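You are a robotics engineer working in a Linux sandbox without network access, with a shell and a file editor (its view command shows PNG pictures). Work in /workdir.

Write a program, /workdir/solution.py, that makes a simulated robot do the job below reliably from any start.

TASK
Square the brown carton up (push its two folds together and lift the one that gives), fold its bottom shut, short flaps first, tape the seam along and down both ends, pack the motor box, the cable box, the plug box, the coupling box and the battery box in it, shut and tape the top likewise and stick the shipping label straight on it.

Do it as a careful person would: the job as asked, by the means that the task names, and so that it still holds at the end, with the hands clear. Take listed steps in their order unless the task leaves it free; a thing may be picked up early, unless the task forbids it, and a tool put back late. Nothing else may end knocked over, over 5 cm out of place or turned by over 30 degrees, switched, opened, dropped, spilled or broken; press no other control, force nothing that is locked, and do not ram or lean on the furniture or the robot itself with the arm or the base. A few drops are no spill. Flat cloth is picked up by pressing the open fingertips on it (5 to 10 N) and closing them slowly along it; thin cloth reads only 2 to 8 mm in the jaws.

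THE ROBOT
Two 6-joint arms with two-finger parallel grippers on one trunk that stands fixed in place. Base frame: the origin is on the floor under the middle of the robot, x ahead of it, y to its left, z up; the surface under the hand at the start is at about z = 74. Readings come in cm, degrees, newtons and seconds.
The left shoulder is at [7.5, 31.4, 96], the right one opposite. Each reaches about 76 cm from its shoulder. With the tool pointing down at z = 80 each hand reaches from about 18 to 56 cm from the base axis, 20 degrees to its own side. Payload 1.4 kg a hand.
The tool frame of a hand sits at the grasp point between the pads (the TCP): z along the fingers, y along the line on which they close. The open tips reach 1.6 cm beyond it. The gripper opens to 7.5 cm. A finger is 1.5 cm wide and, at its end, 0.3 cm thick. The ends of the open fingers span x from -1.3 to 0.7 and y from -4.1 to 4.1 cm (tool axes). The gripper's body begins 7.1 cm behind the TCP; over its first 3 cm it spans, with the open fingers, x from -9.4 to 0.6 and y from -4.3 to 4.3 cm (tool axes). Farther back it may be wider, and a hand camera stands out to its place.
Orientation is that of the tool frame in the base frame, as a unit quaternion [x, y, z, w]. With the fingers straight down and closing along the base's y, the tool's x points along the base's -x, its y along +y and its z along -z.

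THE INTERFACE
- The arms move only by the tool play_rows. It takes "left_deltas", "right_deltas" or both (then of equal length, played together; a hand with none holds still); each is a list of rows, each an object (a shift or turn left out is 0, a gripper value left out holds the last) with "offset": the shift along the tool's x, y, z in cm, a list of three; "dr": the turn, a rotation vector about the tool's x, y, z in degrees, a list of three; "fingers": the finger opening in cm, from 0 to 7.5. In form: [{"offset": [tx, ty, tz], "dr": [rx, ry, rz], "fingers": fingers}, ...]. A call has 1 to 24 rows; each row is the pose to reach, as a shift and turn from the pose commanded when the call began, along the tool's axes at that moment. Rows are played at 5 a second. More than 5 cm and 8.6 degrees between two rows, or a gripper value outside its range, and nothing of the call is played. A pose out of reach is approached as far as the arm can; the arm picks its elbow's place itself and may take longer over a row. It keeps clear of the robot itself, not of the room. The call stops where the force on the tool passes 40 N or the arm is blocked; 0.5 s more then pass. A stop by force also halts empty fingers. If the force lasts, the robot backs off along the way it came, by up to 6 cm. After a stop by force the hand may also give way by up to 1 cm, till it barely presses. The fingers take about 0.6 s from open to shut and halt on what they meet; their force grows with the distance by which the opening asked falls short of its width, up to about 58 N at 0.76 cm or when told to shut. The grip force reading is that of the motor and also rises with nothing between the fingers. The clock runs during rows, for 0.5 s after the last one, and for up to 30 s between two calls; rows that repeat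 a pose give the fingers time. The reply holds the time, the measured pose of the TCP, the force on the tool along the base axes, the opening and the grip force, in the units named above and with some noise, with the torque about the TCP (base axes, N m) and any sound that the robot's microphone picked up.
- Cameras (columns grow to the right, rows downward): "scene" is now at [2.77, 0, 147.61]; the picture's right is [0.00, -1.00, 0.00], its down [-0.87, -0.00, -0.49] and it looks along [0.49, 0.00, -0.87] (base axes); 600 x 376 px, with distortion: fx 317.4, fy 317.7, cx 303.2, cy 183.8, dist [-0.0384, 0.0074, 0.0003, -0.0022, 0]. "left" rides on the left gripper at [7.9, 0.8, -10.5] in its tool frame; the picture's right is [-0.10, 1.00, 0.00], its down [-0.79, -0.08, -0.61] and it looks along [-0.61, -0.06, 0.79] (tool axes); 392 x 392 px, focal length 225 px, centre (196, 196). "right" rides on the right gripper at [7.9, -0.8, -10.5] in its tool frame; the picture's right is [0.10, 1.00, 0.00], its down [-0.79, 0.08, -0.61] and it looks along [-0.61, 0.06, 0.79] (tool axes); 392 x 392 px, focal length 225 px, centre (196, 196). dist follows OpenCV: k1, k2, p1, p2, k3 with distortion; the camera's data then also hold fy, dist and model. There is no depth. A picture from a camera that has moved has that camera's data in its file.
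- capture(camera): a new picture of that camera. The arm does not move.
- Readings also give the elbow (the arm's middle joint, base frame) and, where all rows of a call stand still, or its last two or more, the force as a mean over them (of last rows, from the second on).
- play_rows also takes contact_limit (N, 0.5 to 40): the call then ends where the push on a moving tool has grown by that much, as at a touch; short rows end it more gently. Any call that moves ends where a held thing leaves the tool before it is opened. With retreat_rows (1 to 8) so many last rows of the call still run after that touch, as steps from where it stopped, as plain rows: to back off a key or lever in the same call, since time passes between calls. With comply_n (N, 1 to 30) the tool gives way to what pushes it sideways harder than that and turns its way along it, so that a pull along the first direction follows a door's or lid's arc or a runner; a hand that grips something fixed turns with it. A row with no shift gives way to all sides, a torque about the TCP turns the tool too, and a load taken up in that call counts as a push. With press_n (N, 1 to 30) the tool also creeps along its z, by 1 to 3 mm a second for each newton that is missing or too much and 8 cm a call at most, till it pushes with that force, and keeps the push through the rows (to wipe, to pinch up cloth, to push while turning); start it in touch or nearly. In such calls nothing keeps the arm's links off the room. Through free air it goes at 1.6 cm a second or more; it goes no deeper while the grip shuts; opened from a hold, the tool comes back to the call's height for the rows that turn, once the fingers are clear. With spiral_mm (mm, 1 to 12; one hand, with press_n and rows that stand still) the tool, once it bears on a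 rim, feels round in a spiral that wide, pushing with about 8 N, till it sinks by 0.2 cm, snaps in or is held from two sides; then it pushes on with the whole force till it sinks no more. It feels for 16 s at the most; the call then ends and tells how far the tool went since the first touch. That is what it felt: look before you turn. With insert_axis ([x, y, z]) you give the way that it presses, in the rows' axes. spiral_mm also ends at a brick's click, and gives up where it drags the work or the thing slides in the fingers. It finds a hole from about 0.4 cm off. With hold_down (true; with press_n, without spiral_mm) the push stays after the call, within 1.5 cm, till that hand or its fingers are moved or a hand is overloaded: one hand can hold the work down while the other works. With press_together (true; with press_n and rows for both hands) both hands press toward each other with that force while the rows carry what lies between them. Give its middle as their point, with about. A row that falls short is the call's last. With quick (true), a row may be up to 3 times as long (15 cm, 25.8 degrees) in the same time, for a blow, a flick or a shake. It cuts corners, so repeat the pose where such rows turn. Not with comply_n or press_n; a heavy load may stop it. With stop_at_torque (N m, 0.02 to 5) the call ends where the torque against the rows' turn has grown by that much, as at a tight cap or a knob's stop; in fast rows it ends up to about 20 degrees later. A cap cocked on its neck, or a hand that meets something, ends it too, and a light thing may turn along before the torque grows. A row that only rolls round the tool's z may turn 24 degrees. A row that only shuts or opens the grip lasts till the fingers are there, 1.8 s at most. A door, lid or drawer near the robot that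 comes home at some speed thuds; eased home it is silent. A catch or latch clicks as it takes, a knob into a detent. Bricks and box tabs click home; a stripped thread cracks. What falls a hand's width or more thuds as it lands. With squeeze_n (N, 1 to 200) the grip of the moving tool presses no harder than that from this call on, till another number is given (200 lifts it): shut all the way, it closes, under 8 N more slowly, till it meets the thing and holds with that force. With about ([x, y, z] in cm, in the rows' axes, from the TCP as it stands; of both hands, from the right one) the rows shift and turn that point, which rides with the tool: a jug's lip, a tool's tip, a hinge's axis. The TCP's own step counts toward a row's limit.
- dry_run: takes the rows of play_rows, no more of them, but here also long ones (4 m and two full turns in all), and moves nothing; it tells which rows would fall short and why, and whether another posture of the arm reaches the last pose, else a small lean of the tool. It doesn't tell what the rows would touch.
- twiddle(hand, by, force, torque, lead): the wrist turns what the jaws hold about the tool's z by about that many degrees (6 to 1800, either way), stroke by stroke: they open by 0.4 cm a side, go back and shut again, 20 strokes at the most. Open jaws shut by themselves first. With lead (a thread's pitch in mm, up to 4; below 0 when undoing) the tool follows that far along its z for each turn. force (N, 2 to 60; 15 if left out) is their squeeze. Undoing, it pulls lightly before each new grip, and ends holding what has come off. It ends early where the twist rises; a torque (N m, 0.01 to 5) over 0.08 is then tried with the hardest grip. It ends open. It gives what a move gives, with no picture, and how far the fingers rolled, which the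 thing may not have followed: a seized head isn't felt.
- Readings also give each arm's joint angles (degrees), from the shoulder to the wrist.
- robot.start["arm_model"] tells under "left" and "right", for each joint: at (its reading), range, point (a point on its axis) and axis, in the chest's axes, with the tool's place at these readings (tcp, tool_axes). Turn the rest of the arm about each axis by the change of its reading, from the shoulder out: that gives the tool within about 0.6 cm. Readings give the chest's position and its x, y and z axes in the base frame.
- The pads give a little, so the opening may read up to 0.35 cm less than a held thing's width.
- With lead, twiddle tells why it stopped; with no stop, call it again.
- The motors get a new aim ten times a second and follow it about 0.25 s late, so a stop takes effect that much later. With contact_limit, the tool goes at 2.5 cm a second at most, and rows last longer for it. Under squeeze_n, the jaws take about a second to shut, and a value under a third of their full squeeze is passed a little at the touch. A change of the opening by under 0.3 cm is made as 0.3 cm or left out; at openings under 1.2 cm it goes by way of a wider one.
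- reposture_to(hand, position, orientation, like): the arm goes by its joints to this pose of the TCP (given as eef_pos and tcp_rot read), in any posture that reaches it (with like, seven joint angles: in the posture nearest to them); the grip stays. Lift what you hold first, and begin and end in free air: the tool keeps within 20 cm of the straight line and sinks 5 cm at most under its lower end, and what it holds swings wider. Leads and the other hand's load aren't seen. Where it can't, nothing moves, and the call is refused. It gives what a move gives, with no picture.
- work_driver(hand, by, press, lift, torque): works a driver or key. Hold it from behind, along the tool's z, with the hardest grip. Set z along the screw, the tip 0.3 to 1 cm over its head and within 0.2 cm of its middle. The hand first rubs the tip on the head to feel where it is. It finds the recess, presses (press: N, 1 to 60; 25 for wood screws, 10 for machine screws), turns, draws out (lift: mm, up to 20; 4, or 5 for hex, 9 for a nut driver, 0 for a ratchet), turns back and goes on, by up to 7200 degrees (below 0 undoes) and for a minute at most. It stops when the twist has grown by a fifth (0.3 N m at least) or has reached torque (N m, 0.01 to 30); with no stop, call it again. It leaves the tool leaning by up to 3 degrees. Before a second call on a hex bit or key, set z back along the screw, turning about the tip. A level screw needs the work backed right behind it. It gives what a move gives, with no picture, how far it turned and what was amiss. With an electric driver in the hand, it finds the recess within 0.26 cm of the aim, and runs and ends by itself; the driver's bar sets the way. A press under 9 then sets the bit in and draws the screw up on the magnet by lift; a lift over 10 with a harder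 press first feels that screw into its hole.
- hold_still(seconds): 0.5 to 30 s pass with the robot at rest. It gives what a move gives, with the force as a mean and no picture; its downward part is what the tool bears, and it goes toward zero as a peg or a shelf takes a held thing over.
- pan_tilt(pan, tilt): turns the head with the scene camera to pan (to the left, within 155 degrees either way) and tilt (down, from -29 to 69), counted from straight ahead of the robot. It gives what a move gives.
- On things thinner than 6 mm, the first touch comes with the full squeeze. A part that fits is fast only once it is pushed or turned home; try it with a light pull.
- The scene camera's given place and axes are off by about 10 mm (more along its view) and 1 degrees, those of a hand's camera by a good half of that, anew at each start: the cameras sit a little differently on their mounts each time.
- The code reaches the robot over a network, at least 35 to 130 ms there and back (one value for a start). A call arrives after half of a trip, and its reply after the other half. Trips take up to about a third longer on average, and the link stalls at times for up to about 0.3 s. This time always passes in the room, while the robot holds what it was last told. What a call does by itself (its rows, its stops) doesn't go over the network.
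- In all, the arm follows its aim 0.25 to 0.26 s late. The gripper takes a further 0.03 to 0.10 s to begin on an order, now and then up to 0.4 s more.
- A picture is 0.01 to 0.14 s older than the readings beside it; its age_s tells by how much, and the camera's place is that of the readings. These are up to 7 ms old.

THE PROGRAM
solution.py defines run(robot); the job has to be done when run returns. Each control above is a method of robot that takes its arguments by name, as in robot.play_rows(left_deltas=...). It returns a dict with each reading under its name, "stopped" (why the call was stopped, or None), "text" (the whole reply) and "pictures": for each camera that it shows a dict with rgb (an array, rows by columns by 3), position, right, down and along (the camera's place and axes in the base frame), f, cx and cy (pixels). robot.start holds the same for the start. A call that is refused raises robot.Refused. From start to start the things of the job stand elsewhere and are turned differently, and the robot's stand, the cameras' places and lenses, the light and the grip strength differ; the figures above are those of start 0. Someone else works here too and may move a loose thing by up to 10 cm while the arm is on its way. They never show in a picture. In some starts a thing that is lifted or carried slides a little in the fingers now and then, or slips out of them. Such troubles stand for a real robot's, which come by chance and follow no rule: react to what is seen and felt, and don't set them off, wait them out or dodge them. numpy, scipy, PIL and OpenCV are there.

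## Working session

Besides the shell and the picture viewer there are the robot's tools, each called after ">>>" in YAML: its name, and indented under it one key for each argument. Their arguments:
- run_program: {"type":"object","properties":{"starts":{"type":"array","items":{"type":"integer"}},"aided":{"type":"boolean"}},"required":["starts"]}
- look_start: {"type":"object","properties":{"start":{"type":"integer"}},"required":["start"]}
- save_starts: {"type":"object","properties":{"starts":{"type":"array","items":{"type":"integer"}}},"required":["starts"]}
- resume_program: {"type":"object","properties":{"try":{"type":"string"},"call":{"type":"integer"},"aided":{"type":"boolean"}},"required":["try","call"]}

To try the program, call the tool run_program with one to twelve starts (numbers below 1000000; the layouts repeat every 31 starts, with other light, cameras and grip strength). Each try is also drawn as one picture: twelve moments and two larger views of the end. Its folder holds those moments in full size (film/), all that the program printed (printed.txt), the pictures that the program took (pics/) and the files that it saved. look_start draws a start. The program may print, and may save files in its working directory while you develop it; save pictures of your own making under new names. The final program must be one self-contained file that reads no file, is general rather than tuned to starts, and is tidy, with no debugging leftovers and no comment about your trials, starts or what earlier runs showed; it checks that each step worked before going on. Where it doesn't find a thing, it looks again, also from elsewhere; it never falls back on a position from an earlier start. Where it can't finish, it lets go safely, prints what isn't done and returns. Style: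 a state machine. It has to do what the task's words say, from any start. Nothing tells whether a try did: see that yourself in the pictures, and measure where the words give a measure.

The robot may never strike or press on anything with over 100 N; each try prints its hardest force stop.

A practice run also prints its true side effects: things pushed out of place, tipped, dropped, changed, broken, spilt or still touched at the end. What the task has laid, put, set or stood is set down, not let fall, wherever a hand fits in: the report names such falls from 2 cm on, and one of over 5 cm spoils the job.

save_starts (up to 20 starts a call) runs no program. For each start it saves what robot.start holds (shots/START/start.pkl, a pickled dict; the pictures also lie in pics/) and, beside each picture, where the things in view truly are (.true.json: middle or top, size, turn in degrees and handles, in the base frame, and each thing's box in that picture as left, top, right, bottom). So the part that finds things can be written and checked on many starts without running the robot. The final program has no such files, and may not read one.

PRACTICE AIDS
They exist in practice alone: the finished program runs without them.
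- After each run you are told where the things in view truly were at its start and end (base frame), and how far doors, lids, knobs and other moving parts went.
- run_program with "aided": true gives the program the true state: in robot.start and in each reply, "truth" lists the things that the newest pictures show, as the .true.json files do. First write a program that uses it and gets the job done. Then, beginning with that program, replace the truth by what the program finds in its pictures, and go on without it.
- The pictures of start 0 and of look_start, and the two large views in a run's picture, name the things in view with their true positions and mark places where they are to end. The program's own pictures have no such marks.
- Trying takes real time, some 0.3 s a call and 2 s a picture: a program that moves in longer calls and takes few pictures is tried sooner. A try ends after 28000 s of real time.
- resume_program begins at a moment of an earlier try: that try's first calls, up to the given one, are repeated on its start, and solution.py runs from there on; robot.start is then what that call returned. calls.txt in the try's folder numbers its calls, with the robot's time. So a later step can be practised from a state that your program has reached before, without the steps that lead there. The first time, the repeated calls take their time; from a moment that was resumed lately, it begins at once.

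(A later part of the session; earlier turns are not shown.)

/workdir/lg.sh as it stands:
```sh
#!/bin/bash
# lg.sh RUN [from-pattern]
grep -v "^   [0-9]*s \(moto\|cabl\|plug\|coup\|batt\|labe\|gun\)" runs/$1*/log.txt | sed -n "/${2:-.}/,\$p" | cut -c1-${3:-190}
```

```bash
cd /workdir; cat new/rig.py
```

```text
class Rig:
    """The robot's arms, driven by true poses in the base frame.

    The joints are soft, so each command leads its goal by what friction, the load and the wanted push will take."""
    STIFFNESS = np.radians([80, 80, 80, 10, 10, 10])
    FRICTION, DRAG = vec(0.47, 0.33, 0.42, 0.9, 0.9, 0.9), vec(0.14, 0.14, 0.15, 0.6, 0.6, 0.6)
    SAG = vec(0, 0.08, 0.3, 0, 0, 0)
    FLEX, PLAY = vec(0, 0.08, 0.1, 0.35, 0.35, 0.3), vec(0.15, 0.1, 0.03, 0.08, 0.12, 0.05)
    ZEROED = vec(0, 17, 80, 82, 90, 0)
    PARKED = vec(-50, 0, 110, 60, 90, 0)

    def __init__(self, robot):
        self.robot = robot
        chest = np.array(robot.start["chest position"], float)
        self.ideal, self.arm = ({h: Arm(robot.start["arm_model"][h], chest) for h in HANDS} for _ in range(2))
        self.room = Room(self.arm)
        self.bias, self.slack, self.trim = ({h: np.zeros(6) for h in HANDS} for _ in range(3))
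        self.push = {h: NONE for h in HANDS}
        self.point = {h: TIP for h in HANDS}
        self.load = {h: (0.0, NONE) for h in HANDS}
        self.motors, self.angles, self.now, self.opening = {}, {}, {}, {}
        self.read(robot.start)
        self.goal, self.sent = dict(self.angles), dict(self.motors)
        self.unsure = set(HANDS)

    def read(self, reply):
        for h in HANDS:
            if h + "_joint angles" in reply:
                self.motors[h] = np.array(reply[h + "_joint angles"], float)[Arm.USED] + self.bias[h]
                self.angles[h] = self.motors[h] + self.give(h, self.motors[h])
                self.now[h] = self.arm[h].fk(self.angles[h])
                self.opening[h] = reply[h + "_opening"]
        return reply

    def shift(self, hand, bias):
        """Where the arm's foot lies for these errors of its joints, given that the tool is read right in the posture of its zeroing."""
        return (self.ideal[hand].fk(self.ZEROED) - self.ideal[hand].fk(self.ZEROED + bias))[:3, 3]

    def correct(self, hand, bias, shift):
        """From now on take the joints to lie this far from their readings, and the arm's foot this far from its model's."""
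        arm, change = self.arm[hand], bias - self.bias[hand]
        arm.lo, arm.hi, arm.base = arm.lo + change, arm.hi + change, self.ideal[hand].base + shift
        for angles in (self.bias, self.motors, self.angles, self.goal, self.sent):
            angles[hand] = angles[hand] + change
        self.now[hand] = arm.fk(self.angles[hand])

    def aimed(self, hand):
        return self.arm[hand].fk(self.goal[hand])

    def lag(self, hand):
        """How far the hand's working point is from its goal."""
        return apply(self.now[hand], self.point[hand]) - apply(self.aimed(hand), self.point[hand])

    def carry(self, hand, balls=(), weight=0.0, centre=NONE, point=TIP):
        """Take note of what the hand holds, in the tool's axes; by default, nothing."""
        self.room.held[hand] = np.reshape(balls, (-1, 4))
        self.load[hand], self.point[hand] = (weight, centre), point

    def burden(self, hand, q):
        """The joint torques that bear the load."""
        arm, (weight, centre) = self.arm[hand], self.load[hand]
        return arm.torques(q, apply(arm.fk(q), centre), weight * Z)

    def weight(self, hand, q):
        """The joint torques that bear the arm itself and the load."""
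        arm = self.arm[hand]
        own = arm.torques(q, apply(arm.fk(q), (-2, 0, -11)), 7.5 * Z) + arm.torques(q, arm.joints(q)[1:3].mean(0), 18 * Z) * (0, 1, 1, 0, 0, 0)
        return own + self.burden(hand, q)

    def give(self, hand, q):
        """How far the links lie from the motors' angles: they bend under the weight and trail by their play."""
        return -self.FLEX * self.weight(hand, q) - self.PLAY * self.slack[hand]

    def lead(self, hand, q, push, most_give=9.0):
        """The joint command that holds the arm at q while it pushes with this force, or with as much as the joints are let to give."""
        arm = self.arm[hand]
        torque = arm.torques(q, apply(arm.fk(q), self.point[hand]), push)
        torque /= max(1, np.abs(torque / self.STIFFNESS).max() / most_give)
        friction = (self.FRICTION + self.DRAG * np.abs(torque + self.weight(hand, q))) * self.slack[hand]
        ahead = (torque + self.burden(hand, q)) / self.STIFFNESS + friction - self.SAG - self.give(hand, q) + self.trim[hand]
        q = np.clip(q + ahead, arm.lo + 0.5, arm.hi - 0.5)
        straight = max(0, 4 - arm.bend + self.bias[hand][2] - q[2])
        return q + straight * vec(0, -0.5, 1, -0.5, 0, 0)

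    def play(self, commands, fingers=None, **options):
        """Send joint commands as rows, with rows put between where a step is too long."""
        def told(h, q):
            return self.ideal[h].fk(q - self.bias[h])
        rows = {h: [self.sent[h]] for h in commands}
        for ends in zip(*commands.values()):
            steps = [gap(told(h, rows[h][-1]), told(h, q)) for h, q in zip(commands, ends)]
            n = max(1, math.ceil(max(max(d / 4.6, a / 8.0) for d, a in steps)))
            for h, q in zip(commands, ends):
                rows[h] += list(np.linspace(rows[h][-1], q, n + 1)[1:])
        for i in range(1, len(next(iter(rows.values()))), 24):
            deltas = {}
            for h, path in rows.items():
                steps = [inv(told(h, self.sent[h])) @ told(h, q) for q in path[i:i + 24]]
                grip = {"fingers": float(min(fingers[h], 7.5))} if fingers and h in fingers else {}
                deltas[h + "_deltas"] = [dict(grip, offset=D[:3, 3].tolist(), dr=rotvec(D[:3, :3]).tolist()) for D in steps]
            try:
                reply = self.read(self.robot.play_rows(**deltas, **options))
                why = reply["stopped"] or next(("%s: %s" % item for item in reply.items() if "out of reach" in item[0]), None)
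            except self.robot.Refused as refusal:
                why = str(refusal)
            for h, path in rows.items():
                self.sent[h] = path[i:i + 24][-1]
                if why:
                    self.sent[h], self.goal[h] = self.motors[h], self.angles[h]
                    self.slack[h], self.trim[h], self.push[h] = np.zeros(6), np.zeros(6), NONE
                    self.unsure.add(h)
            if why:
                raise Trouble("a move was cut short (%s)" % why)

    def run(self, angles, pushes=None, fingers=None, most_give=9.0):
        """Lead the arms through these joint angles, one row each."""
        commands = {h: [] for h in angles}
        for h, path in angles.items():
            for i, q in enumerate(path):
                self.slack[h] = np.clip(self.slack[h] + (q - self.goal[h]) / 0.25, -1, 1)
                self.trim[h] = self.trim[h] * np.exp(-np.abs(q - self.goal[h]) / 3)
                self.goal[h], self.push[h] = q, pushes[h][i] if pushes else NONE
                commands[h].append(self.lead(h, q, self.push[h], most_give))
        self.play(commands, fingers)

    def solve(self, hand, T):
        q, margin = self.arm[hand].ik(T)
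        if margin < -4:
            raise Trouble("the %s hand cannot reach %s" % (hand, T[:3, 3].round()))
        return q

    def follow(self, paths, step=1.5, deg=5.0, push=None, fingers=None, **options):
        """Go straight through way poses, the hands in time with each other. push gives a force for all poses or for each."""
        angles, pushes = {h: [] for h in paths}, {h: [] for h in paths}
        last = {h: (self.aimed(h), self.push[h]) for h in paths}
        for i in range(len(next(iter(paths.values())))):
            ends = {h: (paths[h][i], np.broadcast_to(push[h], (len(paths[h]), 3))[i] if push else NONE) for h in paths}
            sizes = [(*gap(last[h][0], ends[h][0]), np.linalg.norm(ends[h][1] - last[h][1])) for h in paths]
            n = max(1, math.ceil(max(max(d / step, a / deg, f / 3) for d, a, f in sizes) - 1e-6))
            for h, t in itertools.product(paths, np.arange(1, n + 1) / n):
                angles[h].append(self.solve(h, blend(last[h][0], ends[h][0], t)))
                pushes[h].append(last[h][1] * (1 - t) + ends[h][1] * t)
            last = ends
        self.run(angles, pushes, fingers, **options)

    def press(self, forces):
        """Change the push of the hands where they are."""
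        self.follow({h: [self.aimed(h)] for h in forces}, push=forces)

    def gauge(self, hand, opening, skip=(), alone=True):
        other = OTHER[hand]
        return self.room.gauge(hand, opening, None if alone else self.room.balls(other, self.goal[other], self.opening[other]), skip)

    def rate(self, hand, poses, opening=0.0, skip=()):
        """How well the arm can take these poses: 24 when far from its joints' limits and 2 cm clear of things, below 0 if it cannot."""
        Q = []
        margin = 20
        for T in poses:
            q, spare = self.arm[hand].ik(T)
            Q.append(q)
            margin = min(margin, spare)
            if margin < 0:
                return margin - 100
        gaps = self.gauge(hand, opening, skip)(np.array(Q))
        clear = 10 * min(gaps[:, 2:].min(), gaps[..., 1:].min(), 2)
        return min(margin, clear) * (1 + max(margin, clear) / 100)

    def travel(self, goals, fingers=None):
        """Bring the hands to these poses or joint angles by clear ways, together where they keep apart."""
        goals = {h: g if g.ndim == 1 else self.solve(h, g) for h, g in goals.items()}
        rows = {}
        for h, q in goals.items():
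            gaps = self.gauge(h, max(self.opening[h], (fingers or {}).get(h, 0)), alone=len(goals) == 2)
            rows[h] = self.pace(h, self.room.way(h, self.goal[h], q, gaps))
        if len(rows) == 2:
            n = max(len(r) for r in rows.values())
            rows = {h: np.vstack([r] + [r[-1]] * (n - len(r))) for h, r in rows.items()}
            apart = self.apart(rows["left"], rows["right"])
            if apart.min() < min(4, apart[0] - 0.5, apart[-1] - 0.5):
                for h in HANDS if self.apart(rows["left"][0], goals["right"]).min() < 4 else HANDS[::-1]:
                    self.travel({h: goals[h]}, fingers)
                return
        self.run(rows, fingers=fingers)

    def apart(self, left, right, opening=7.5):
        """The gap between the arms, for each pair of their sets of angles."""
        left, right = np.broadcast_arrays(left, right)
        return self.room.gauge("left", opening, self.room.balls("right", right, opening))(left)[..., -1].min(1)

    def pace(self, hand, corners):
        """Rows along a way that start and stop gently."""
        Q = np.vstack([corners[0]] + [self.room.line(a, b, 1.0)[1:] for a, b in zip(corners, corners[1:])])
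        _, tcp, R = self.arm[hand].frames(Q)
        turned = np.degrees(Rot.from_matrix(R[:-1].transpose(0, 2, 1) @ R[1:]).magnitude())
        along = np.append(0, np.cumsum(np.maximum(np.linalg.norm(np.diff(tcp, axis=0), axis=1) / 3.8, turned / 6.5) + 1e-6))
        n = math.ceil(along[-1]) + 2
        speed = np.minimum(np.minimum(np.arange(n) + 1, n - np.arange(n)) / 3, 1)
        return np.column_stack([np.interp(np.cumsum(speed) / speed.sum() * along[-1], along, q) for q in Q.T])

    def settle(self, *hands):
        """In free air, take out what is left between the goal and the pose reached."""
        for _ in range(3):
            commands = {}
            for h in (h for h in hands if np.linalg.norm(self.lag(h)) > 0.25):
                error = self.goal[h] - self.angles[h]
                behind, past = error * self.slack[h] >= 0, (error * self.slack[h] < 0) & (np.abs(error) > 0.3)
                self.trim[h] = self.trim[h] + (0.8 * behind - 0.3 * past) * error
                self.slack[h] = np.where(past, -np.sign(self.slack[h]), self.slack[h])
                commands[h] = [self.lead(h, self.goal[h], self.push[h])] * 2
            if commands:
                self.play(commands)

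    def reach(self, goals, fingers=None):
        self.travel(goals, fingers)
        self.settle(*goals)

    def grip(self, hand, opening, rows=3, **options):
        """The arm is told to move by a hair: told to stand still as it lets go, the robot would drop the command's lead."""
        self.play({hand: [self.sent[hand] + 0.02] * rows}, {hand: opening}, **options)

    def wait(self, seconds):
        self.read(self.robot.hold_still(seconds=seconds))

    def park(self, *hands):
        """Put the arms aside, out of the head's view. There a command that has got out of step is set anew."""
        goals = {h: self.PARKED for h in hands or HANDS if np.abs(self.goal[h] - self.PARKED).max() > 1}
        if goals:
            self.travel(goals)
        for h in self.unsure.intersection(hands or HANDS):
            q = self.sent[h] - self.bias[h]
            T = self.ideal[h].fk(q)
            self.read(self.robot.reposture_to(hand=h, position=T[:3, 3].tolist(), orientation=Rot.from_matrix(T[:3, :3]).as_quat().tolist(),
                                              like=np.insert(q, 2, 0).tolist()))
            self.unsure.remove(h)

    def back_off(self, hand):
        """Stop pushing and move up and away from whatever the hand is near, and most of all from the robot itself."""
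        gaps = self.gauge(hand, self.opening[hand], alone=False)
        self.goal[hand] = self.angles[hand]
        steps = [2 * unit(d) for d in itertools.product((-1, 0, 1), (-1, 0, 1), (0, 1)) if any(d)]
        path = [self.now[hand]]
        for _ in range(10):
            poses = [pose(step) @ path[-1] for step in steps]
            Q, margins = zip(*(self.arm[hand].ik(T) for T in poses))
            crowding = np.maximum(3 - gaps(np.array(Q)), 0).max(1)
            crowding = crowding.sum(1) + 3 * crowding[:, [1, 2, -2, -1]].sum(1)
            best = int(np.argmin(crowding - 0.3 * np.array(steps)[:, 2] + 100 * (np.array(margins) < 0)))
            if margins[best] < 0 or not crowding.any():
                break
            path.append(poses[best])
            if not crowding[best]:
                break
        self.follow({hand: path})
```

```bash
cd /workdir; sed -n 260,760p new/job.py
```

```text
    def drawing(self, name):
        """How a finger hooked over its far edge draws a box nearer: the hand's poses and the box's."""
        rig, size = self.rig, self.eyes.size[name]
        routes = [(self.route(name, veer, steps), veer) for veer, steps in [(0, 0), *itertools.product((-20, -40, -55), (2, 4, 7, 13))]]
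        route, veer = max(routes, key=lambda r: min(self.spare_reach(name, r[0][-1]), 16) - len(r[0]) + r[1] / 30)
        B = route[0]

        def hook(off, aside, lean, roll):
            heading = bearing(B[:3, 3] - rig.arm["left"].base) + off
            d = turn(Z, heading) @ X
            start, run = aside * np.cross(Z, d) @ B[:3, :2], d @ B[:3, :2]
            edge = ((vec(*size[:2]) / 2 - start * np.sign(run)) / (np.abs(run) + 1e-6)).min()
            p = aside * np.cross(Z, d) + d * (edge + 0.7) + Z * (size[2] / 2 - 0.7 * cos(lean) / sin(lean))
            points = [B[:3, 3] + 3 * Z - d, B[:3, 3] + Z] + [T[:3, 3] for T in route] + [route[-1][:3, 3] + 4 * Z]
            path = [tip(p + point, aim(heading, lean, roll)) for point in points]
            rates = [min(rig.rate("left", path, 0, skip), 14) for skip in (BOXES, [name])]
            return rates[0] > 2, rates[0] + 0.3 * rates[1] - 2 * abs(aside) - lean / 5 - abs(off - veer / 2) / 10, path
        hands = [(45, 0), *itertools.product((55, 62, 68), (90, -90))]
        fit, _, path = max((hook(off, aside, *hand) for off in (0, -15, 15, -30) for aside in (0, -1, 1, -1.8, 1.8) for hand in hands),
                           key=lambda hook: hook[:2])
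        return (path, route) if fit and len(route) > 1 else None

    def draw_in(self, name, path, goal):
        bench, rig = self.bench, self.rig
        before = bench.place[name]
        rig.reach({"left": path[0]}, {"left": 0})
        bench.confirm("left", name)
        path = [bench.place[name] @ inv(before) @ T for T in path]
        rig.follow({"left": path[1:2]})
        rig.settle("left")
        rig.follow({"left": path[2:]}, step=1, push={"left": [-3 * Z] * (len(path) - 3) + [NONE]})
        bench.note(name, goal)

    # Making the carton

    def laid_out(self):
        return self.bench.carton[3] > 10 or near(flat(*self.bench.carton[:3]), flat(*self.OPENING), 2.5, 6)

    def sliding(self):
        """The frames of the flat carton on the way to its place, and the poses of the hands that lead it by its folds."""
        frames = [blend(flat(*self.bench.carton[:3]), flat(*self.OPENING), t) for t in np.linspace(0, 1, 4)]
        keys = [(frames[0], 2, 5), (frames[0], 2, 1.2), (frames[0], 2, 0.1), *((F, 0, 0.1) for F in frames), (frames[-1], 1, 0.2), (frames[-1], 2, 4)]

        def way(h, along, pitch):
            R = turn(Y, -pitch) @ aim(0, 0)
            path = [F @ tip((along, SIDE[h] * (20.9 + clear) - 8.5, z + 0.7 * abs(sin(pitch))), R) for F, clear, z in keys]
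            return min(self.rig.rate(h, path, 0, ["table", "carton", "gun", *BOXES]), 16) - abs(pitch) / 3 - abs(along) / 4, path
        options = [{h: max((way(h, along, pitch) for pitch in range(-20, 31, 10)), key=first) for h in HANDS} for along in (0, -8, 8)]
        ways = max(options, key=lambda ways: min(map(first, ways.values())))
        return frames, {h: ways[h][1] for h in HANDS}

    def slide(self):
        """Bring the flat carton to where both hands lie right for squaring it."""
        bench, rig = self.bench, self.rig
        frames, ways = self.sliding()
        self.failures["slide"] += 0.5
        bench.approach({h: ways[h][0] for h in HANDS}, dict.fromkeys(HANDS, 0))
        rig.follow({h: ways[h][1:2] for h in HANDS})
        rig.settle(*HANDS)
        pushes = {h: [-3 * Z] + [-5 * SIDE[h] * F[:3, 1] - 2.5 * Z for F in frames] + [NONE] * 2 for h in HANDS}
        rig.follow({h: ways[h][2:] for h in HANDS}, step=0.7, deg=2, push=pushes)
        bench.note_carton((*self.OPENING, bench.carton[3]))
        return "clear"

    def squaring(self, x, y, yaw, corner):
        """Poses and pushes for the hands that open the carton and bend it past square.

        The left fingertip is planted on the table and the carton is pushed up to it: any higher, it would press the fold shut."""
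        F = flat(x, y, yaw) @ pose(0.9 * Y)
        keys = [key for key in self.SQUARING if key[0] > corner + 2 or key[0] > 90]
        poses, pushes = ({h: [] for h in HANDS} for _ in range(2))
        for angle, force, depth, rise, *leans in [(corner if corner > 10 else 0, 4, *keys[0][2:])] + keys:
            r = 17 - depth * (angle > 90)
            left = vec(0, 12.3 - rise * cos(angle), 0.1 + rise * sin(angle))
            right = vec(0, -11.8 - r * cos(angle) - 0.15 * depth, max(r * sin(angle) - depth * (angle <= 90) - 0.3, 0.1))
            push = F[:3, :3] @ unit(right - left) * force
            poses["left"].append(F @ tip(left, aim(-90, leans[0], -90)))
            poses["right"].append(F @ tip(right, aim(90, leans[1], 90)))
            pushes["left"].append(push - np.interp(angle, (22, 60), (7, 2)) * (rise == 0) * Z)
            pushes["right"].append(-push - 2 * (angle == 0) * Z)
        for h in HANDS:
            out, (wide, down) = F[:3, 1] * SIDE[h], (0, 7) if h == "left" and corner < 70 else (2.4, 1.5)
            poses[h] = [pose(wide * out + z * Z) @ poses[h][0] for z in (5, 1.2, 0)] + poses[h] + [pose(7 * out + 2 * Z) @ poses[h][-1]]
            pushes[h] = [NONE, NONE, -down * Z] + pushes[h] + [NONE]
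        return poses, pushes

    def square(self):
        """Push the folds together, lift the right one, and bend the walls past square so that they stay."""
        bench, rig = self.bench, self.rig
        bench.look("carton")
        if not self.laid_out():
            return "clear"
        poses, pushes = self.squaring(*bench.carton)

        def go(part, step=1.2):
            """Gives the distance between the fingertips."""
            rig.follow({h: poses[h][part] for h in HANDS}, step=step, deg=4, push={h: pushes[h][part] for h in HANDS}, most_give=20)
            return np.linalg.norm(apply(rig.now["left"], TIP) - apply(rig.now["right"], TIP))
        bench.approach({h: poses[h][0] for h in HANDS}, dict.fromkeys(HANDS, 0))
        go(slice(1, 2))
        rig.settle(*HANDS)
        span = go(slice(2, 4), 0.35)
        if bench.carton[3] < 10:
            if rig.lag("left")[2] > 0.6 or span - go(slice(4, -10), 0.7) < 1.3:
                go(slice(3, 1, -1))
                raise Trouble("its folds do not give")
            go(slice(-10, -3))
        else:
            go(slice(4, -3))
        rig.wait(3)
        go(slice(-3, None))
        bench.note_carton((*bench.carton[:3], 87))
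        bench.look("carton")
        if not 78 < bench.carton[3] < 102:
            raise Trouble("its corners stand at %.0f degrees" % bench.carton[3])
        return "turn_over"

    def clamping(self, half, stations, cant=0.0):
        """Poses and pushes that lead the carton between the backs of two fingers, and how well the arms can take them.

        A station gives the point midway between the fingers, the direction of the left one from there, and their spin about that line.
        Canted, each finger touches with one corner of its tip, so that the carton is free to swing. A steeper finger would slip."""
        start, stop = stations[0], stations[-1]
        weight = sum(WEIGHT[name] for name in self.packed)
        squeeze, lift = 8 + 0.4 * weight, 0.45 * weight
        keys = ([(start[0] + 3 * Z, *start[1:], 3, 0, 0), (*start, 1.5, 0, 0), (*start, 0, 0, 0), (*start, 0, squeeze, 0)]
                + [(*station, 0, squeeze, lift) for station in stations[1:-1]] + [(*stop, 0, squeeze, 0), (*stop, 0.3, 0, 0), (*stop, 4, 0, 0)])

        def way(h, angle):
            poses, pushes = [], []
            for p, line, spin, clear, inward, upward in keys:
                out = SIDE[h] * line
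                R = turn(line, angle + spin) @ tool(np.cross(line, Z) * cos(31) - out * sin(31), -Z - cant * out)
                poses.append(tip(p + out * (half + clear) - 0.55 * np.sign(cant) * R[:, 0], R))
                pushes.append(upward * Z - inward * out)
            return self.rig.rate(h, poses, 0, ["carton", *self.packed]), poses, pushes
        ways = {h: max((way(h, angle) for angle in range(0, 160, 5)), key=first) for h in HANDS}
        return min(w[0] for w in ways.values()), ways

    def clamp(self, rate, ways):
        rig = self.rig
        if rate < -15:
            raise Trouble("the hands cannot get at the carton's sides")
        self.bench.approach({h: ways[h][1][0] for h in HANDS}, dict.fromkeys(HANDS, 0))
        rig.follow({h: ways[h][1][1:2] for h in HANDS})
        rig.settle(*HANDS)
        for part, step in ((slice(2, 6), 0.5), (slice(6, -2), 0.6), (slice(-2, None), 1.5)):
            rig.follow({h: ways[h][1][part] for h in HANDS}, step=step, deg=2, push={h: ways[h][2][part] for h in HANDS})
            rig.wait(1.5)

    def swing(self, half, start, stop, foot, ahead):
        """Lift the carton off its middle, so that its weight swings it over, and tip it down over the edge that hangs lowest.

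        start and stop are stations. That edge ends foot behind the point held; it is first put down farther ahead than that."""
        way, height = np.cross(stop[1], Z), stop[0][2] - TABLE
        arc = [stop[0] + way * (ahead - foot + foot * cos(t) - height * sin(t)) + Z * (foot * sin(t) + height * (cos(t) - 1) + 0.1)
               for t in np.linspace(bearing((height, foot)) - 3, 0, 6)]
        top = vec(*stop[0][:2], TABLE + 21.5)
        rise = [(start[0] * (1 - t) + top * t, *start[1:]) for t in (0, 0.5, 1)]
        self.clamp(*self.clamping(half, rise + [(p, *stop[1:]) for p in [vec(*arc[0][:2], top[2]), *arc, stop[0]]], 0.2))

    def move_carton(self, place, skew=15):
        """Bring the standing carton to its place, held by its long or its short walls as the arms can, and give its frame.

        Lifted, it also loses a skew. After a failure it is placed more exactly."""
        bench = self.bench

        def plan(C, E, half, line, share):
            frames = [C] + [up(blend(C, E, t), 0.4) for t in np.linspace(0, 1, 5)] + [E]
            clamping = self.clamping(half, [(apply(F, 2 * Z), F[:3, :3] @ line, 0) for F in frames])
            return clamping[0] + 30 * share * (clamping[0] > 0), clamping, E
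        for ease in (0.6 if self.failures[self.state] >= 1 and self.state != "pack" else 1, 1, 1.2, 1.4, 1.6):
            C, D = bench.look("carton"), standing(place, bench.stance)
            if near(C, D, 1.5 * ease, 5 * ease) and abs(bench.carton[3] - 90) < skew * ease:
                return C
            holds = (8.9, turn(Z, 90 - bench.carton[3]) @ Y), (12.3, -X)
            _, clamping, E = max((plan(C, blend(C, D, share), *hold, share) for share in (1, 0.75, 0.5) for hold in holds), key=first)
            self.clamp(*clamping)
            bench.note_carton((*E[:2, 3], bearing(E[:3, 0]), 90, *bench.carton[4:]))
        raise Trouble("the carton does not come to its place")

    def turn_over(self):
        """The left finger takes hold a little lower than the right, so that their squeeze props the carton open."""
        bench = self.bench
        C = bench.look("carton")
        self.swing(12.4, (apply(C, -2.6 * Z), unit(C[:3, 0] - 0.02 * Z), 0), (vec(*self.ACROSS[:2], MIDDLE["bottom up"] + 2.8), Y, 0), 8.7, 0)
        bench.note_carton((*self.ACROSS, 90, *OPEN), "bottom up")
        return "bottom_short"

    def true_up(self):
        """Take a standing carton that has sheared by its short flaps, and bend its walls past square once more."""
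        bench, rig = self.bench, self.rig
        bench.look("carton")
        self.failures["true_up"] += 1
        start, past = bench.carton[:4], 90 + 42 * np.sign(90 - bench.carton[3])
        keys = [start * (1 - t) + vec(*self.ACROSS[:2], past - 180, past) * t for t in np.linspace(0, 1, 6)] + [vec(*self.ACROSS, 90)]

        def way(h, lean):
            path = [pose(apply(standing(key, bench.stance), (-12.05 * SIDE[h], 0, 10)), aim(key[2] + 180 - key[3], lean)) for key in keys]
            path = [up(path[0], 7), path[0], *(up(T, 0.6) for T in path[1:]), path[-1], up(path[-1], 7)]
            return rig.rate(h, path, 4, ["carton"]), path
        paths = {h: max((way(h, lean) for lean in range(20, 61, 5)), key=first)[1] for h in HANDS}

        def go(part, opening):
            rig.follow({h: paths[h][part] for h in HANDS}, step=0.8, deg=3)
            for h in HANDS:
                rig.grip(h, opening, 6, squeeze_n=200)
        bench.approach({h: paths[h][0] for h in HANDS}, dict.fromkeys(HANDS, 4))
        go(slice(1, 2), 0)
        go(slice(2, -3), 0)
        go(slice(-3, -1), 4)
        go(slice(-1, None), 4)
        bench.note_carton((*keys[-1], *bench.carton[4:]))
        return "bottom_short"

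    def fold(self, C, work, angles, force):
        """Lead flaps through these angles; work gives each hand's flap, its keys and the place along it."""
        paths = {h: flap_path(C, flap, keys, angles, force, along) for h, (flap, keys, along) in work.items()}
        self.rig.follow({h: path[0] for h, path in paths.items()}, step=1.1 if force else 2, push={h: path[1] for h, path in paths.items()})

    def before_flaps(self, C, work):
        """Bring the fingers to the outside of standing flaps."""
        goals = {h: pose(3 * C[:3, :3] @ FLAPS[flap][0]) @ flap_path(C, flap, keys, [-3], 0, along)[0][0] for h, (flap, keys, along) in work.items()}
        self.bench.approach(goals, dict.fromkeys(work, 0))

    def check_folded(self, work, most=2.5):
        for h, (flap, _, _) in work.items():
            if np.linalg.norm(self.rig.lag(h)) > most:
                raise Trouble("the %s flap does not give" % flap)

    def crease(self, C, work, angle, force, rest):
        """Fold two flaps that face each other to this angle, hold them so that the creases set, and let them come back to rest."""
        self.before_flaps(C, work)
        self.fold(C, work, np.linspace(-3, angle, 12), force)
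        self.check_folded(work)
        self.rig.wait(4)
        self.leave_flaps(C, work, angle, rest)

    def leave_flaps(self, C, work, angle, rest):
        self.fold(C, work, np.linspace(angle, rest - 25, 5), 0)
        self.rig.follow({h: [up(back(self.rig.aimed(h), 3), 1.5)] for h in work})
        self.bench.note_flaps(**{flap: rest for flap, _, _ in work.values()})

    def bottom_short(self):
        """The fingers begin with their backs, which grip: between their slippery ends the carton would fold up again."""
        self.bench.look("carton")
        if abs(self.bench.carton[3] - 90) > 8 and max(self.bench.carton[5::2]) < 25 and self.failures["true_up"] < 3:
            return "true_up"
        C = self.move_carton(self.ACROSS, 5.5)
        keys = np.array([(0, 7.3, 36, 50, -41), (20, 7.3, 48, 36, -23), (40, 7, 67, 26, 0), (95, 5.5, 0, 33, 0), (150, 5.5, 0, 15, 0)])
        self.crease(C, {"left": ("near", keys, 0), "right": ("far", keys * (1, 1, -1, 1, -1) + (0, 0, 180, 0, 0), 0)}, 154, 3, 92)
        return "bottom_long"

    def bottom_long(self):
        C = self.move_carton(self.TAPING)
        work = {h: (h, [(0, 7, heading, 60, 0), (90, 7, heading, 42, 0)], 0) for h, heading in (("left", -50), ("right", 90))}
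        self.crease(C, work, 92, 5, 54)
        return "tape_bottom"

    def tape(self):
        """Run the gun up the far end, along the seam and down the near end, while the left hand holds the flaps and the carton."""
        bench, rig = self.bench, self.rig
        if self.failures[self.state]:
            with contextlib.suppress(Trouble):
                return self.check_tape()
        self.move_gun(self.gun_ready, 3, 12)
        self.move_carton(self.TAPING)
        bench.pick("right", "gun", self.TAPING_GRIP, 2.1, 200)
        top, drift = up(bench.frame(), LID), np.zeros(3)

        def gun_at(x, z, pitch):
            R = np.column_stack([vec(-cos(pitch), 0, -sin(pitch)), vec(sin(pitch), 0, -cos(pitch)), -Y])
            return top @ pose(vec(x, 0, z) - drift - R @ ROLLER, R) @ bench.hold[2]

        def roll(*keys):
            """A key gives the roller's place along the seam and over the top, the gun's pitch, and the push along and up. Gives the height reached."""
            rig.follow({"right": [gun_at(*key[:3]) for key in keys]}, step=1, deg=3,
                       push={"right": [top[:3, :3] @ vec(key[3], 0, key[4]) for key in keys]})
            _, aside, height = apply(inv(top) @ rig.now["right"], rig.point["right"])
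            drift[1] = np.clip(drift[1] + 0.6 * aside, -1, 1)
            return height

        def left_at(x, y, z, heading, lean):
            return top @ tip((x, y, z), aim(heading, lean))
        bench.approach({"right": gun_at(17, -4, 92), "left": left_at(-7, 0, 8, 0, 35)}, {"left": 7.5})
        bench.regauge((1.5, 10))
        rig.follow({"left": [left_at(-7, 0, z, 0, 35) for z in (4, 0.1, 0)]}, step=1, push={"left": [NONE, -8 * Z, -14 * Z]})
        if rig.lag("left")[2] > 1.5:
            raise Trouble("the flaps do not lie flat")
        bench.note_flaps(**dict(zip(FLAPS, SHUT)))
        roll((15, -5.3, 92, 0, 0))
        rig.settle("right")
        roll((13.6, -5.3, 92, 0, 0), (13.5, -5.3, 92, -7, 0), (13.5, -1.7, 92, -7, 0.7))
        roll((13.5, -1.5, 92, -1.5, 0.7), (13.4, 1.2, 93, -1, 0.7), (12, 1.6, 95, -0.5, 0))
        if abs(roll((11.7, 1.15, 96, -0.5, -7), (8, 1.15, 100, -1, -8), (2, 1.15, 100, -1, -8)) - 1.15) > 1.5:
            raise Trouble("the roller does not run on the seam")
        rig.follow({"left": [left_at(-7, y, z, 0, 35) for y, z in ((0, 0), (0, 5), (14, 7))]}, step=2, fingers={"left": 7.5})
        roll((-4, 1.15, 120, -1, -8))
        roll((-10.5, 1.15, 148, -1, -7))
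        rig.travel({"left": left_at(0.5, 7, 4, -62, 62)}, {"left": 0})
        rig.follow({"left": [left_at(1, 3, z, -65, 62) for z in (1.5, 0.2, 0)]}, step=1, push={"left": [NONE, NONE, -14 * Z]})
        roll((-11.5, 1.15, 150, -1, -6))
        if not any(roll((-13, 0.8, 150, -0.7 * pull, -3)) < 0.6 for pull in range(1, 7)):
            raise Trouble("the roller does not come over the edge")
        roll((-13.7, -1.2, 150, 0.5, -1), (-13.5, -1.6, 150, 7, -0.5))
        roll((-13.5, -5.1, 150, 8, -0.7))
        roll((-13.5, -5.1, 150, 0, 0), (-16.5, -5, 144, 0, 0))
        rig.follow({"right": [pose(-3 * top[:3, 1]) @ gun_at(-22.3, -4, 121)]}, step=1, deg=3)
        rig.follow({"left": [left_at(1, 3, 0, -65, 62), left_at(0.5, 7, 5, -62, 62)]})
        rig.park("left")
        bench.put(self.gun_ready)
        self.check_tape()

    def check_tape(self):
        bench, eyes = self.bench, self.eyes
        top = up(bench.look("carton"), LID)
        if not eyes.taped(eyes.capture("scene"), apply(top, np.outer(range(-10, 11, 2), X)), top[:3, 1]):
            raise Trouble("the tape does not cover the whole seam")
        bench.note_flaps(**dict(zip(FLAPS, SHUT)))
        for hand, end in (("left", "near"), ("right", "far")):
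            out, distance, _ = FLAPS[end]
            points = apply(top, [out * (distance + 0.2) - depth * Z for depth in (1.3, 2.5, 3.7)])
            if not any(eyes.taped(pic, points, top[:3, 1]) for pic in eyes.views(hand, points[1], 3, top[:3, :3] @ out)):
                raise Trouble("there is no tape down the %s end" % end)

    def tape_bottom(self):
        self.tape()
        return "turn_upright"

    def turn_upright(self):
        bench = self.bench
        C = bench.look("carton")
        D = standing(self.PACKING, "upright")
        self.swing(8.9, (apply(C, (-2.6, 0, -3.2)), C[:3, 1], 0), (apply(D, (2.6, 0, 3.2)), D[:3, 1], 30), 14.8, 3)
        bench.note_carton((*self.PACKING, 90, *OPEN), "upright")
        bench.look("carton")
        return "pack"

    # Packing and closing

    def way_in(self, slot, grip, opening):
        """Poses of the hand, from over the carton down to a slot, that keep it and the box clear of walls and flaps."""
        arm, C = self.rig.arm["left"], self.bench.frame()
        gaps = self.rig.gauge("left", opening)
        moves = list(itertools.product((-1.5, 0, 1.5), (-1.5, 0, 1.5), (-8, -4, 0, 4), (-5, 0, 5)))
        path = [up(slot @ grip, 2.5), up(slot @ grip, 5)]
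        for _ in range(6):
            T = path[-1]
            poses = [pose(T[:3, 3] + C[:3, :3] @ vec(x, y, 2.8), turn(C[:3, 1], pitch) @ turn(C[:3, 0], side) @ T[:3, :3]) for x, y, pitch, side in moves]
            Q, margins = zip(*(arm.ik(T) for T in poses))
            merit = np.minimum(np.minimum(gaps(np.array(Q)).min((1, 2)), np.array(margins) / 6), 2.5) - np.abs(moves) @ (0.03, 0.03, 0.01, 0.01)
            path.append(poses[int(np.argmax(merit))])
        return path[::-1]

    def pack(self):
        """Put the next box in."""
        bench, rig = self.bench, self.rig
        name = next(name for name in BOXES if name not in self.packed)
        C = self.move_carton(self.PACKING)
        if name not in bench.seen:
            bench.look(name)
        if np.all(np.abs(apply(inv(C), bench.place[name][:3, 3])[:2]) < (12, 8.5)):
            return self.note_packed(name, bench.place.pop(name))
        rate, bench.place[name], grip = self.packing_grip(name, bench.place[name])
        if rate < 6:
            if not self.rearrange([name], BOXES.keys() - self.packed, np.array([(*self.PACKING[:2], TABLE, 21)])):
                raise Trouble("the %s box cannot be got at" % name)
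            self.failures["pack"] += 0.2
            return "pack"
        size, (x, y, tilt, _, _) = self.eyes.size[name], self.SLOTS[name]
        edge = vec(0, -np.sign(y) * size[1] / 2, -size[2] / 2)
        slot = pose((x, y + edge[1], FLOOR), turn(X, tilt * np.sign(y))) @ pose(-edge)
        bench.pick("left", name, grip, size[1], 35)
        bench.approach({"left": self.way_in(C @ slot, grip, size[1])[0]}, {})
        path = self.way_in(C @ slot, bench.regauge((1.3, 14)), size[1])
        try:
            rig.follow({"left": path[:-1]})
            rig.settle("left")
            bench.lower(C @ slot)
        finally:
            rig.follow({"left": [T for T in path[::-1] if T[2, 3] > rig.now["left"][2, 3]] or path[:1]}, step=2)
        return self.note_packed(name, C @ pose((x, y, FLOOR + size[2] / 2)))

    def note_packed(self, name, B):
        self.packed.append(name)
        self.room.things[name] = [block(B, self.eyes.size[name])]
        return "pack" if len(self.packed) < len(BOXES) else "top_short"

    def top_short(self):
        C = self.move_carton(self.PACKING)
        work = {"left": ("near", [(0, 6.5, 0, 60, 0), (80, 6, 0, 45, 0), (118, 6, 0, 35, 0)], 0),
                "right": ("far", [(0, 7, 105, 40, 90), (60, 6, 105, 20, 90), (118, 6, 105, 10, 90)], 0)}
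        self.crease(C, work, 116, 3.5, 69)
        return "top_long"

    def top_long(self):
        """The left hand holds both short flaps down, with its fingertips and its camera's housing, till the right flap lies over them."""
        bench, rig = self.bench, self.rig
        C = bench.look("carton")
        right, left = ({h: (h, [(0, 7.5, heading, 65, 0), (90, 7, heading, 45, 0)], along)} for h, heading, along in (("right", 90, 5), ("left", -50, -1)))

        def brace(z, y=3.6):
            return C @ tip((7.8, y, z), aim(0, 49, 5))
        bench.approach({"left": brace(12.7)}, {"left": 0})
        rig.carry("left", point=vec(3, 0, -3))
        rig.follow({"left": [brace(8.7)]}, step=1)
        rig.settle("left")
        rig.follow({"left": [brace(4.7), brace(2.5), brace(2.5)]}, step=1, push={"left": [-3 * Z, -9 * Z, -13 * Z]})
        self.before_flaps(C, right)
        self.fold(C, right, (-3, 8, 20, 35, 48, 60), 7.5)
        self.check_folded(right)
        rig.follow({"left": [brace(3.7), brace(8.7), brace(14.7, 6.6)]})
        rig.carry("left")
        self.fold(C, right, (70, 80, 90), 7)
        rig.press({"right": -12 * Z})
        bench.note_flaps(right=90, far=90, near=90)
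        self.before_flaps(C, left)
        self.fold(C, left, (-3, 8, 20, 35, 50, 65, 80, 91), 7.5)
        self.check_folded(left)
        rig.press(dict.fromkeys(HANDS, -10 * Z))
        rig.wait(3)
        self.leave_flaps(C, {**left, **right}, 91, 52)
        return "tape_top"

    def tape_top(self):
        self.tape()
        return "label"

    def stuck_label(self):
        """The pose of the label in the frame of the carton's top, if it lies there."""
        top = up(self.bench.look("carton"), LID)
        guesses = [(*apply(top, (x, y, 0))[:2], bearing(top[:3, 0])) for x in (0, -3, 3) for y in (-3.7, 0)]
        L = self.eyes.label(self.eyes.capture("scene"), guesses, height=top[2, 3])
        return None if L is None else inv(top) @ L

    def rub(self, top, *points, force=5):
        """Stroke the label with the left fingertips through these points (x, y, z on the carton's top), pressing where z is 0."""
        self.rig.follow({"left": [top @ tip(p, aim(-90, 42)) for p in points]}, step=1.2, push={"left": [-force * Z * (p[2] == 0) for p in points]})

    def label(self):
        """Draw the label off its feeder by its free end, lay it beside the seam and tack its far half down."""
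        bench, rig = self.bench, self.rig
        if self.failures["label"] and self.stuck_label() is not None:
            return "rub_label"
        self.move_carton(self.LABELLING)
        bench.look("carton", "label")

        def grip(heading, roll):
            return tip((-3.7, 0, 0.2), aim(heading, 68, roll))

        def taking(*hold):
            return [bench.place["label"] @ pose((-way, 0, 0.8 * rise)) @ grip(*hold) for way, rise in ((5, 1), (0, 0), (2, 2), (8, 8))]

        def laying(heading, roll):
            points = (-3, 9), (-3, 4.5), (-3.6, 2.5), (-3.9, 0.8), (-6, 1), (-9, 1.5), (-9, 4)
            return [bench.frame() @ tip((x, -3.7, LID + z), aim(heading, 72, roll)) for x, z in points]
        hold = max(itertools.product(range(-20, 25, 5), (-90, 90)),
                   key=lambda hold: rig.rate("right", taking(*hold) + laying(*hold), 0, ["label", "carton"]) - 0.5 * abs(hold[0]))
        bench.pick("right", "label", grip(*hold), 0, 200, vec(-5, 0, 0.8))
        rig.follow({"right": taking(*hold)[2:]}, step=1)
        rig.carry("right", [(0, 0, z, 4) for z in (4, 8)])
        try:
            bench.approach({"right": laying(*hold)[0]}, {})
        except Trouble:
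            bench.look("carton")
            rig.reach({"right": laying(*hold)[0]})
        path, top = laying(*hold), up(bench.frame(), LID)
        rig.follow({"right": path[1:4]}, step=0.7)
        rig.carry("right")
        rig.travel({"left": top @ tip((4.5, -3.7, 4), aim(-90, 42))}, {"left": 0})
        self.rub(top, (4.5, -3.7, 0.5), (4.5, -3.7, 0), (0.5, -3.7, 0), force=6)
        rig.grip("right", 1.2)
        rig.follow({"right": path[4:]}, step=0.8)
        self.rub(top, (0.5, -3.7, 0.01), (0.5, -3.7, 3))
        if self.stuck_label() is None:
            raise Trouble("it is not to be seen on the carton")
        return "rub_label"

    def rub_label(self):
        L = self.stuck_label()
        if L is None:
            raise Trouble("it is not to be seen on the carton")
        top = up(self.bench.frame(), LID)
        x, y = L[:2, 3]
        self.bench.approach({"left": top @ tip((x, y, 4), aim(-90, 42))}, {"left": 0})
        for aside, end in itertools.product((0, -2.6, 2.6), (-5, 5)):
            self.rub(top, (x, y + aside, 1.5), (x, y + aside, 0), (x + end, y + aside, 0), (x + end, y + aside, 1.5))
        L = self.stuck_label()
        if L is None or abs(bearing(L[:3, 0])) > 8 or np.any(np.abs(corners([block(L, LABEL)])[0, :, :2]) > (12.6, 9.3)):
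            print("The label does not lie straight on the carton's top.")
        return "return_gun"

    def return_gun(self):
        self.move_gun(self.gun_home, 2.5, 15)
        return "done"


def run(robot):
    Job(robot).run()
```

```bash
cd /workdir; ./lg.sh 136_start40 " pack" 170 | head -50; cat new/room.py | sed -n 1,80p
```

```text
[319 t=613] pack cpu33
   320s carton [ 42   1 -34  91   2   1   1   1]  q0.89
   322H moto(27 24 82)e(-0.3 -0.1 -0.0 0) q0.99
Could not pack the boxes: the fingers have missed the motor.
[333 t=631] pack cpu34
   334s carton [ 42   0 -34  91   2   1   1   1]  q0.89
Could not pack the boxes: the motor box cannot be got at.
[340 t=638] pack cpu36
   341s carton [ 42   0 -34  91   2   1   1   1]  q0.90
Could not pack the boxes: the motor box cannot be got at.
[346 t=644] pack cpu37
   347s carton [ 42   0 -34  91   2   1   1   1]  q0.90
Could not pack the boxes: the motor box cannot be got at.
[352 t=649] pack cpu37
   353s carton [ 42   0 -34  91   2   1   1   1]  q0.90
Could not pack the boxes: the motor box cannot be got at.
[359 t=656] pack cpu38


def block(T, size):
    """A box in space, as the pose of its middle and half its size."""
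    return T, np.asarray(size, float) / 2


def distances(points, blocks):
    """The distance from each point to each block, below 0 inside."""
    T = np.array([T for T, _ in blocks])
    axes, middles = T[:, :3, :3].transpose(2, 1, 0), np.einsum("bi,bij->jb", T[:, :3, 3], T[:, :3, :3])
    p = np.reshape(points, (-1, 3))
    x, y, z = (np.abs(p @ axes[i] - middles[i]) - np.array([half[i] for _, half in blocks]) for i in range(3))
    outside = np.sqrt(np.maximum(x, 0) ** 2 + np.maximum(y, 0) ** 2 + np.maximum(z, 0) ** 2)
    return (outside + np.minimum(np.maximum(np.maximum(x, y), z), 0)).reshape(*np.shape(points)[:-1], -1)


def leeway(balls, blocks):
    """The least gap between balls (x, y, z, radius) and blocks."""
    return (distances(balls[:, :3], blocks) - balls[:, 3:]).min()


def placed(T, balls, swell=0.0):
    return np.column_stack([apply(T, balls[:, :3]), balls[:, 3] + swell])


def hand_balls(opening):
    """Balls (x, y, z, radius; tool axes) that cover the fingers, the gripper's body and the camera."""
    w = opening / 2
    fingers = [(-0.3, w + 0.1, 1.1, 0.55), (-0.6, w + 0.3, -0.2, 0.9), (-1.5, w + 0.4, -2.2, 1.4), (-3.0, w + 0.2, -4.9, 2.2),
               (-1.7, 2.0, -9.1, 2.7), (-7.1, 2.0, -9.1, 2.7)]
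    return np.array([(x, s * y, z, r) for x, y, z, r in fingers for s in (1, -1)]
                    + [(-4.4, 0, -12.5, 3.3), (-4.4, 0, -16.6, 3.8), (3.2, 0, -12.3, 1.8), (8.1, 0, -11.2, 2.7)])


class Room:
    """What the arms must keep clear of, as blocks, and ways around it."""
    LINKS = [(0, 0.45, 4.5), (0, 0.7, 4.5), (0, 0.95, 5.5), (1, 0.2, 6.0), (1, 0.45, 5.0), (1, 0.7, 4.5), (1, 1.0, 4.5), (2, 0.5, 3.5),
             (3, 0.5, 3.3), (3, 1.0, 3.7)]
    WEIGHT = vec(1, 1, 0.8, 0.45, 0.4, 0.25)
    MARGIN = 4.0

    def __init__(self, arms):
        self.arm = arms
        self.things = {"table": [block(pose((60, 0, TABLE - 10)), (200, 240, 20))],
                       "trunk": [block(pose((4, 0, 82)), (26, 86, 14)), block(pose((-5, 0, 120)), (10, 10, 70))]}
        self.held = {h: np.zeros((0, 4)) for h in HANDS}
        self.random = np.random.default_rng(0)

    def balls(self, hand, Q, opening):
        points, tcp, R = self.arm[hand].frames(np.atleast_2d(Q))
        own = np.vstack([hand_balls(opening), self.held[hand]])
        links = np.stack([points[:, i] * (1 - t) + points[:, i + 1] * t for i, t, _ in self.LINKS], 1)
        return (np.concatenate([tcp[:, None] + np.einsum("nij,sj->nsi", R, own[:, :3]), links], 1),
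                np.concatenate([own[:, 3], [r for _, _, r in self.LINKS]]))

    def blocks(self, skip=()):
        return [b for name, parts in self.things.items() if name not in skip for b in parts]

    def gauge(self, hand, opening, other=None, skip=()):
        """A function that gives, for many sets of angles, the gap from each ball to each thing and to the arm's own upper part.

        other holds the balls of the other arm."""
        blocks, links = self.blocks(skip), len(self.LINKS)

        def gaps(Q):
            centres, radii = self.balls(hand, Q, opening)
            upper = np.concatenate([centres[:, -links:2 - links], np.tile(self.arm[hand].base, (len(centres), 1, 1))], 1)
            own = np.linalg.norm(centres[:, :, None] - upper[:, None], axis=-1).min(-1, keepdims=True) - 7.5
            own[:, -links:] = 99
            d = np.concatenate([distances(centres, blocks), own], -1)
            if other is not None:
                apart = np.linalg.norm(centres[:, :, None] - other[0][:, None], axis=-1) - other[1]
                d = np.concatenate([d, apart.min(-1, keepdims=True)], -1)
            return d - radii[:, None]
        return gaps

    def line(self, a, b, step=2.0):
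        return np.linspace(a, b, 2 + int(np.abs((b - a) * self.WEIGHT).sum() / step))
```

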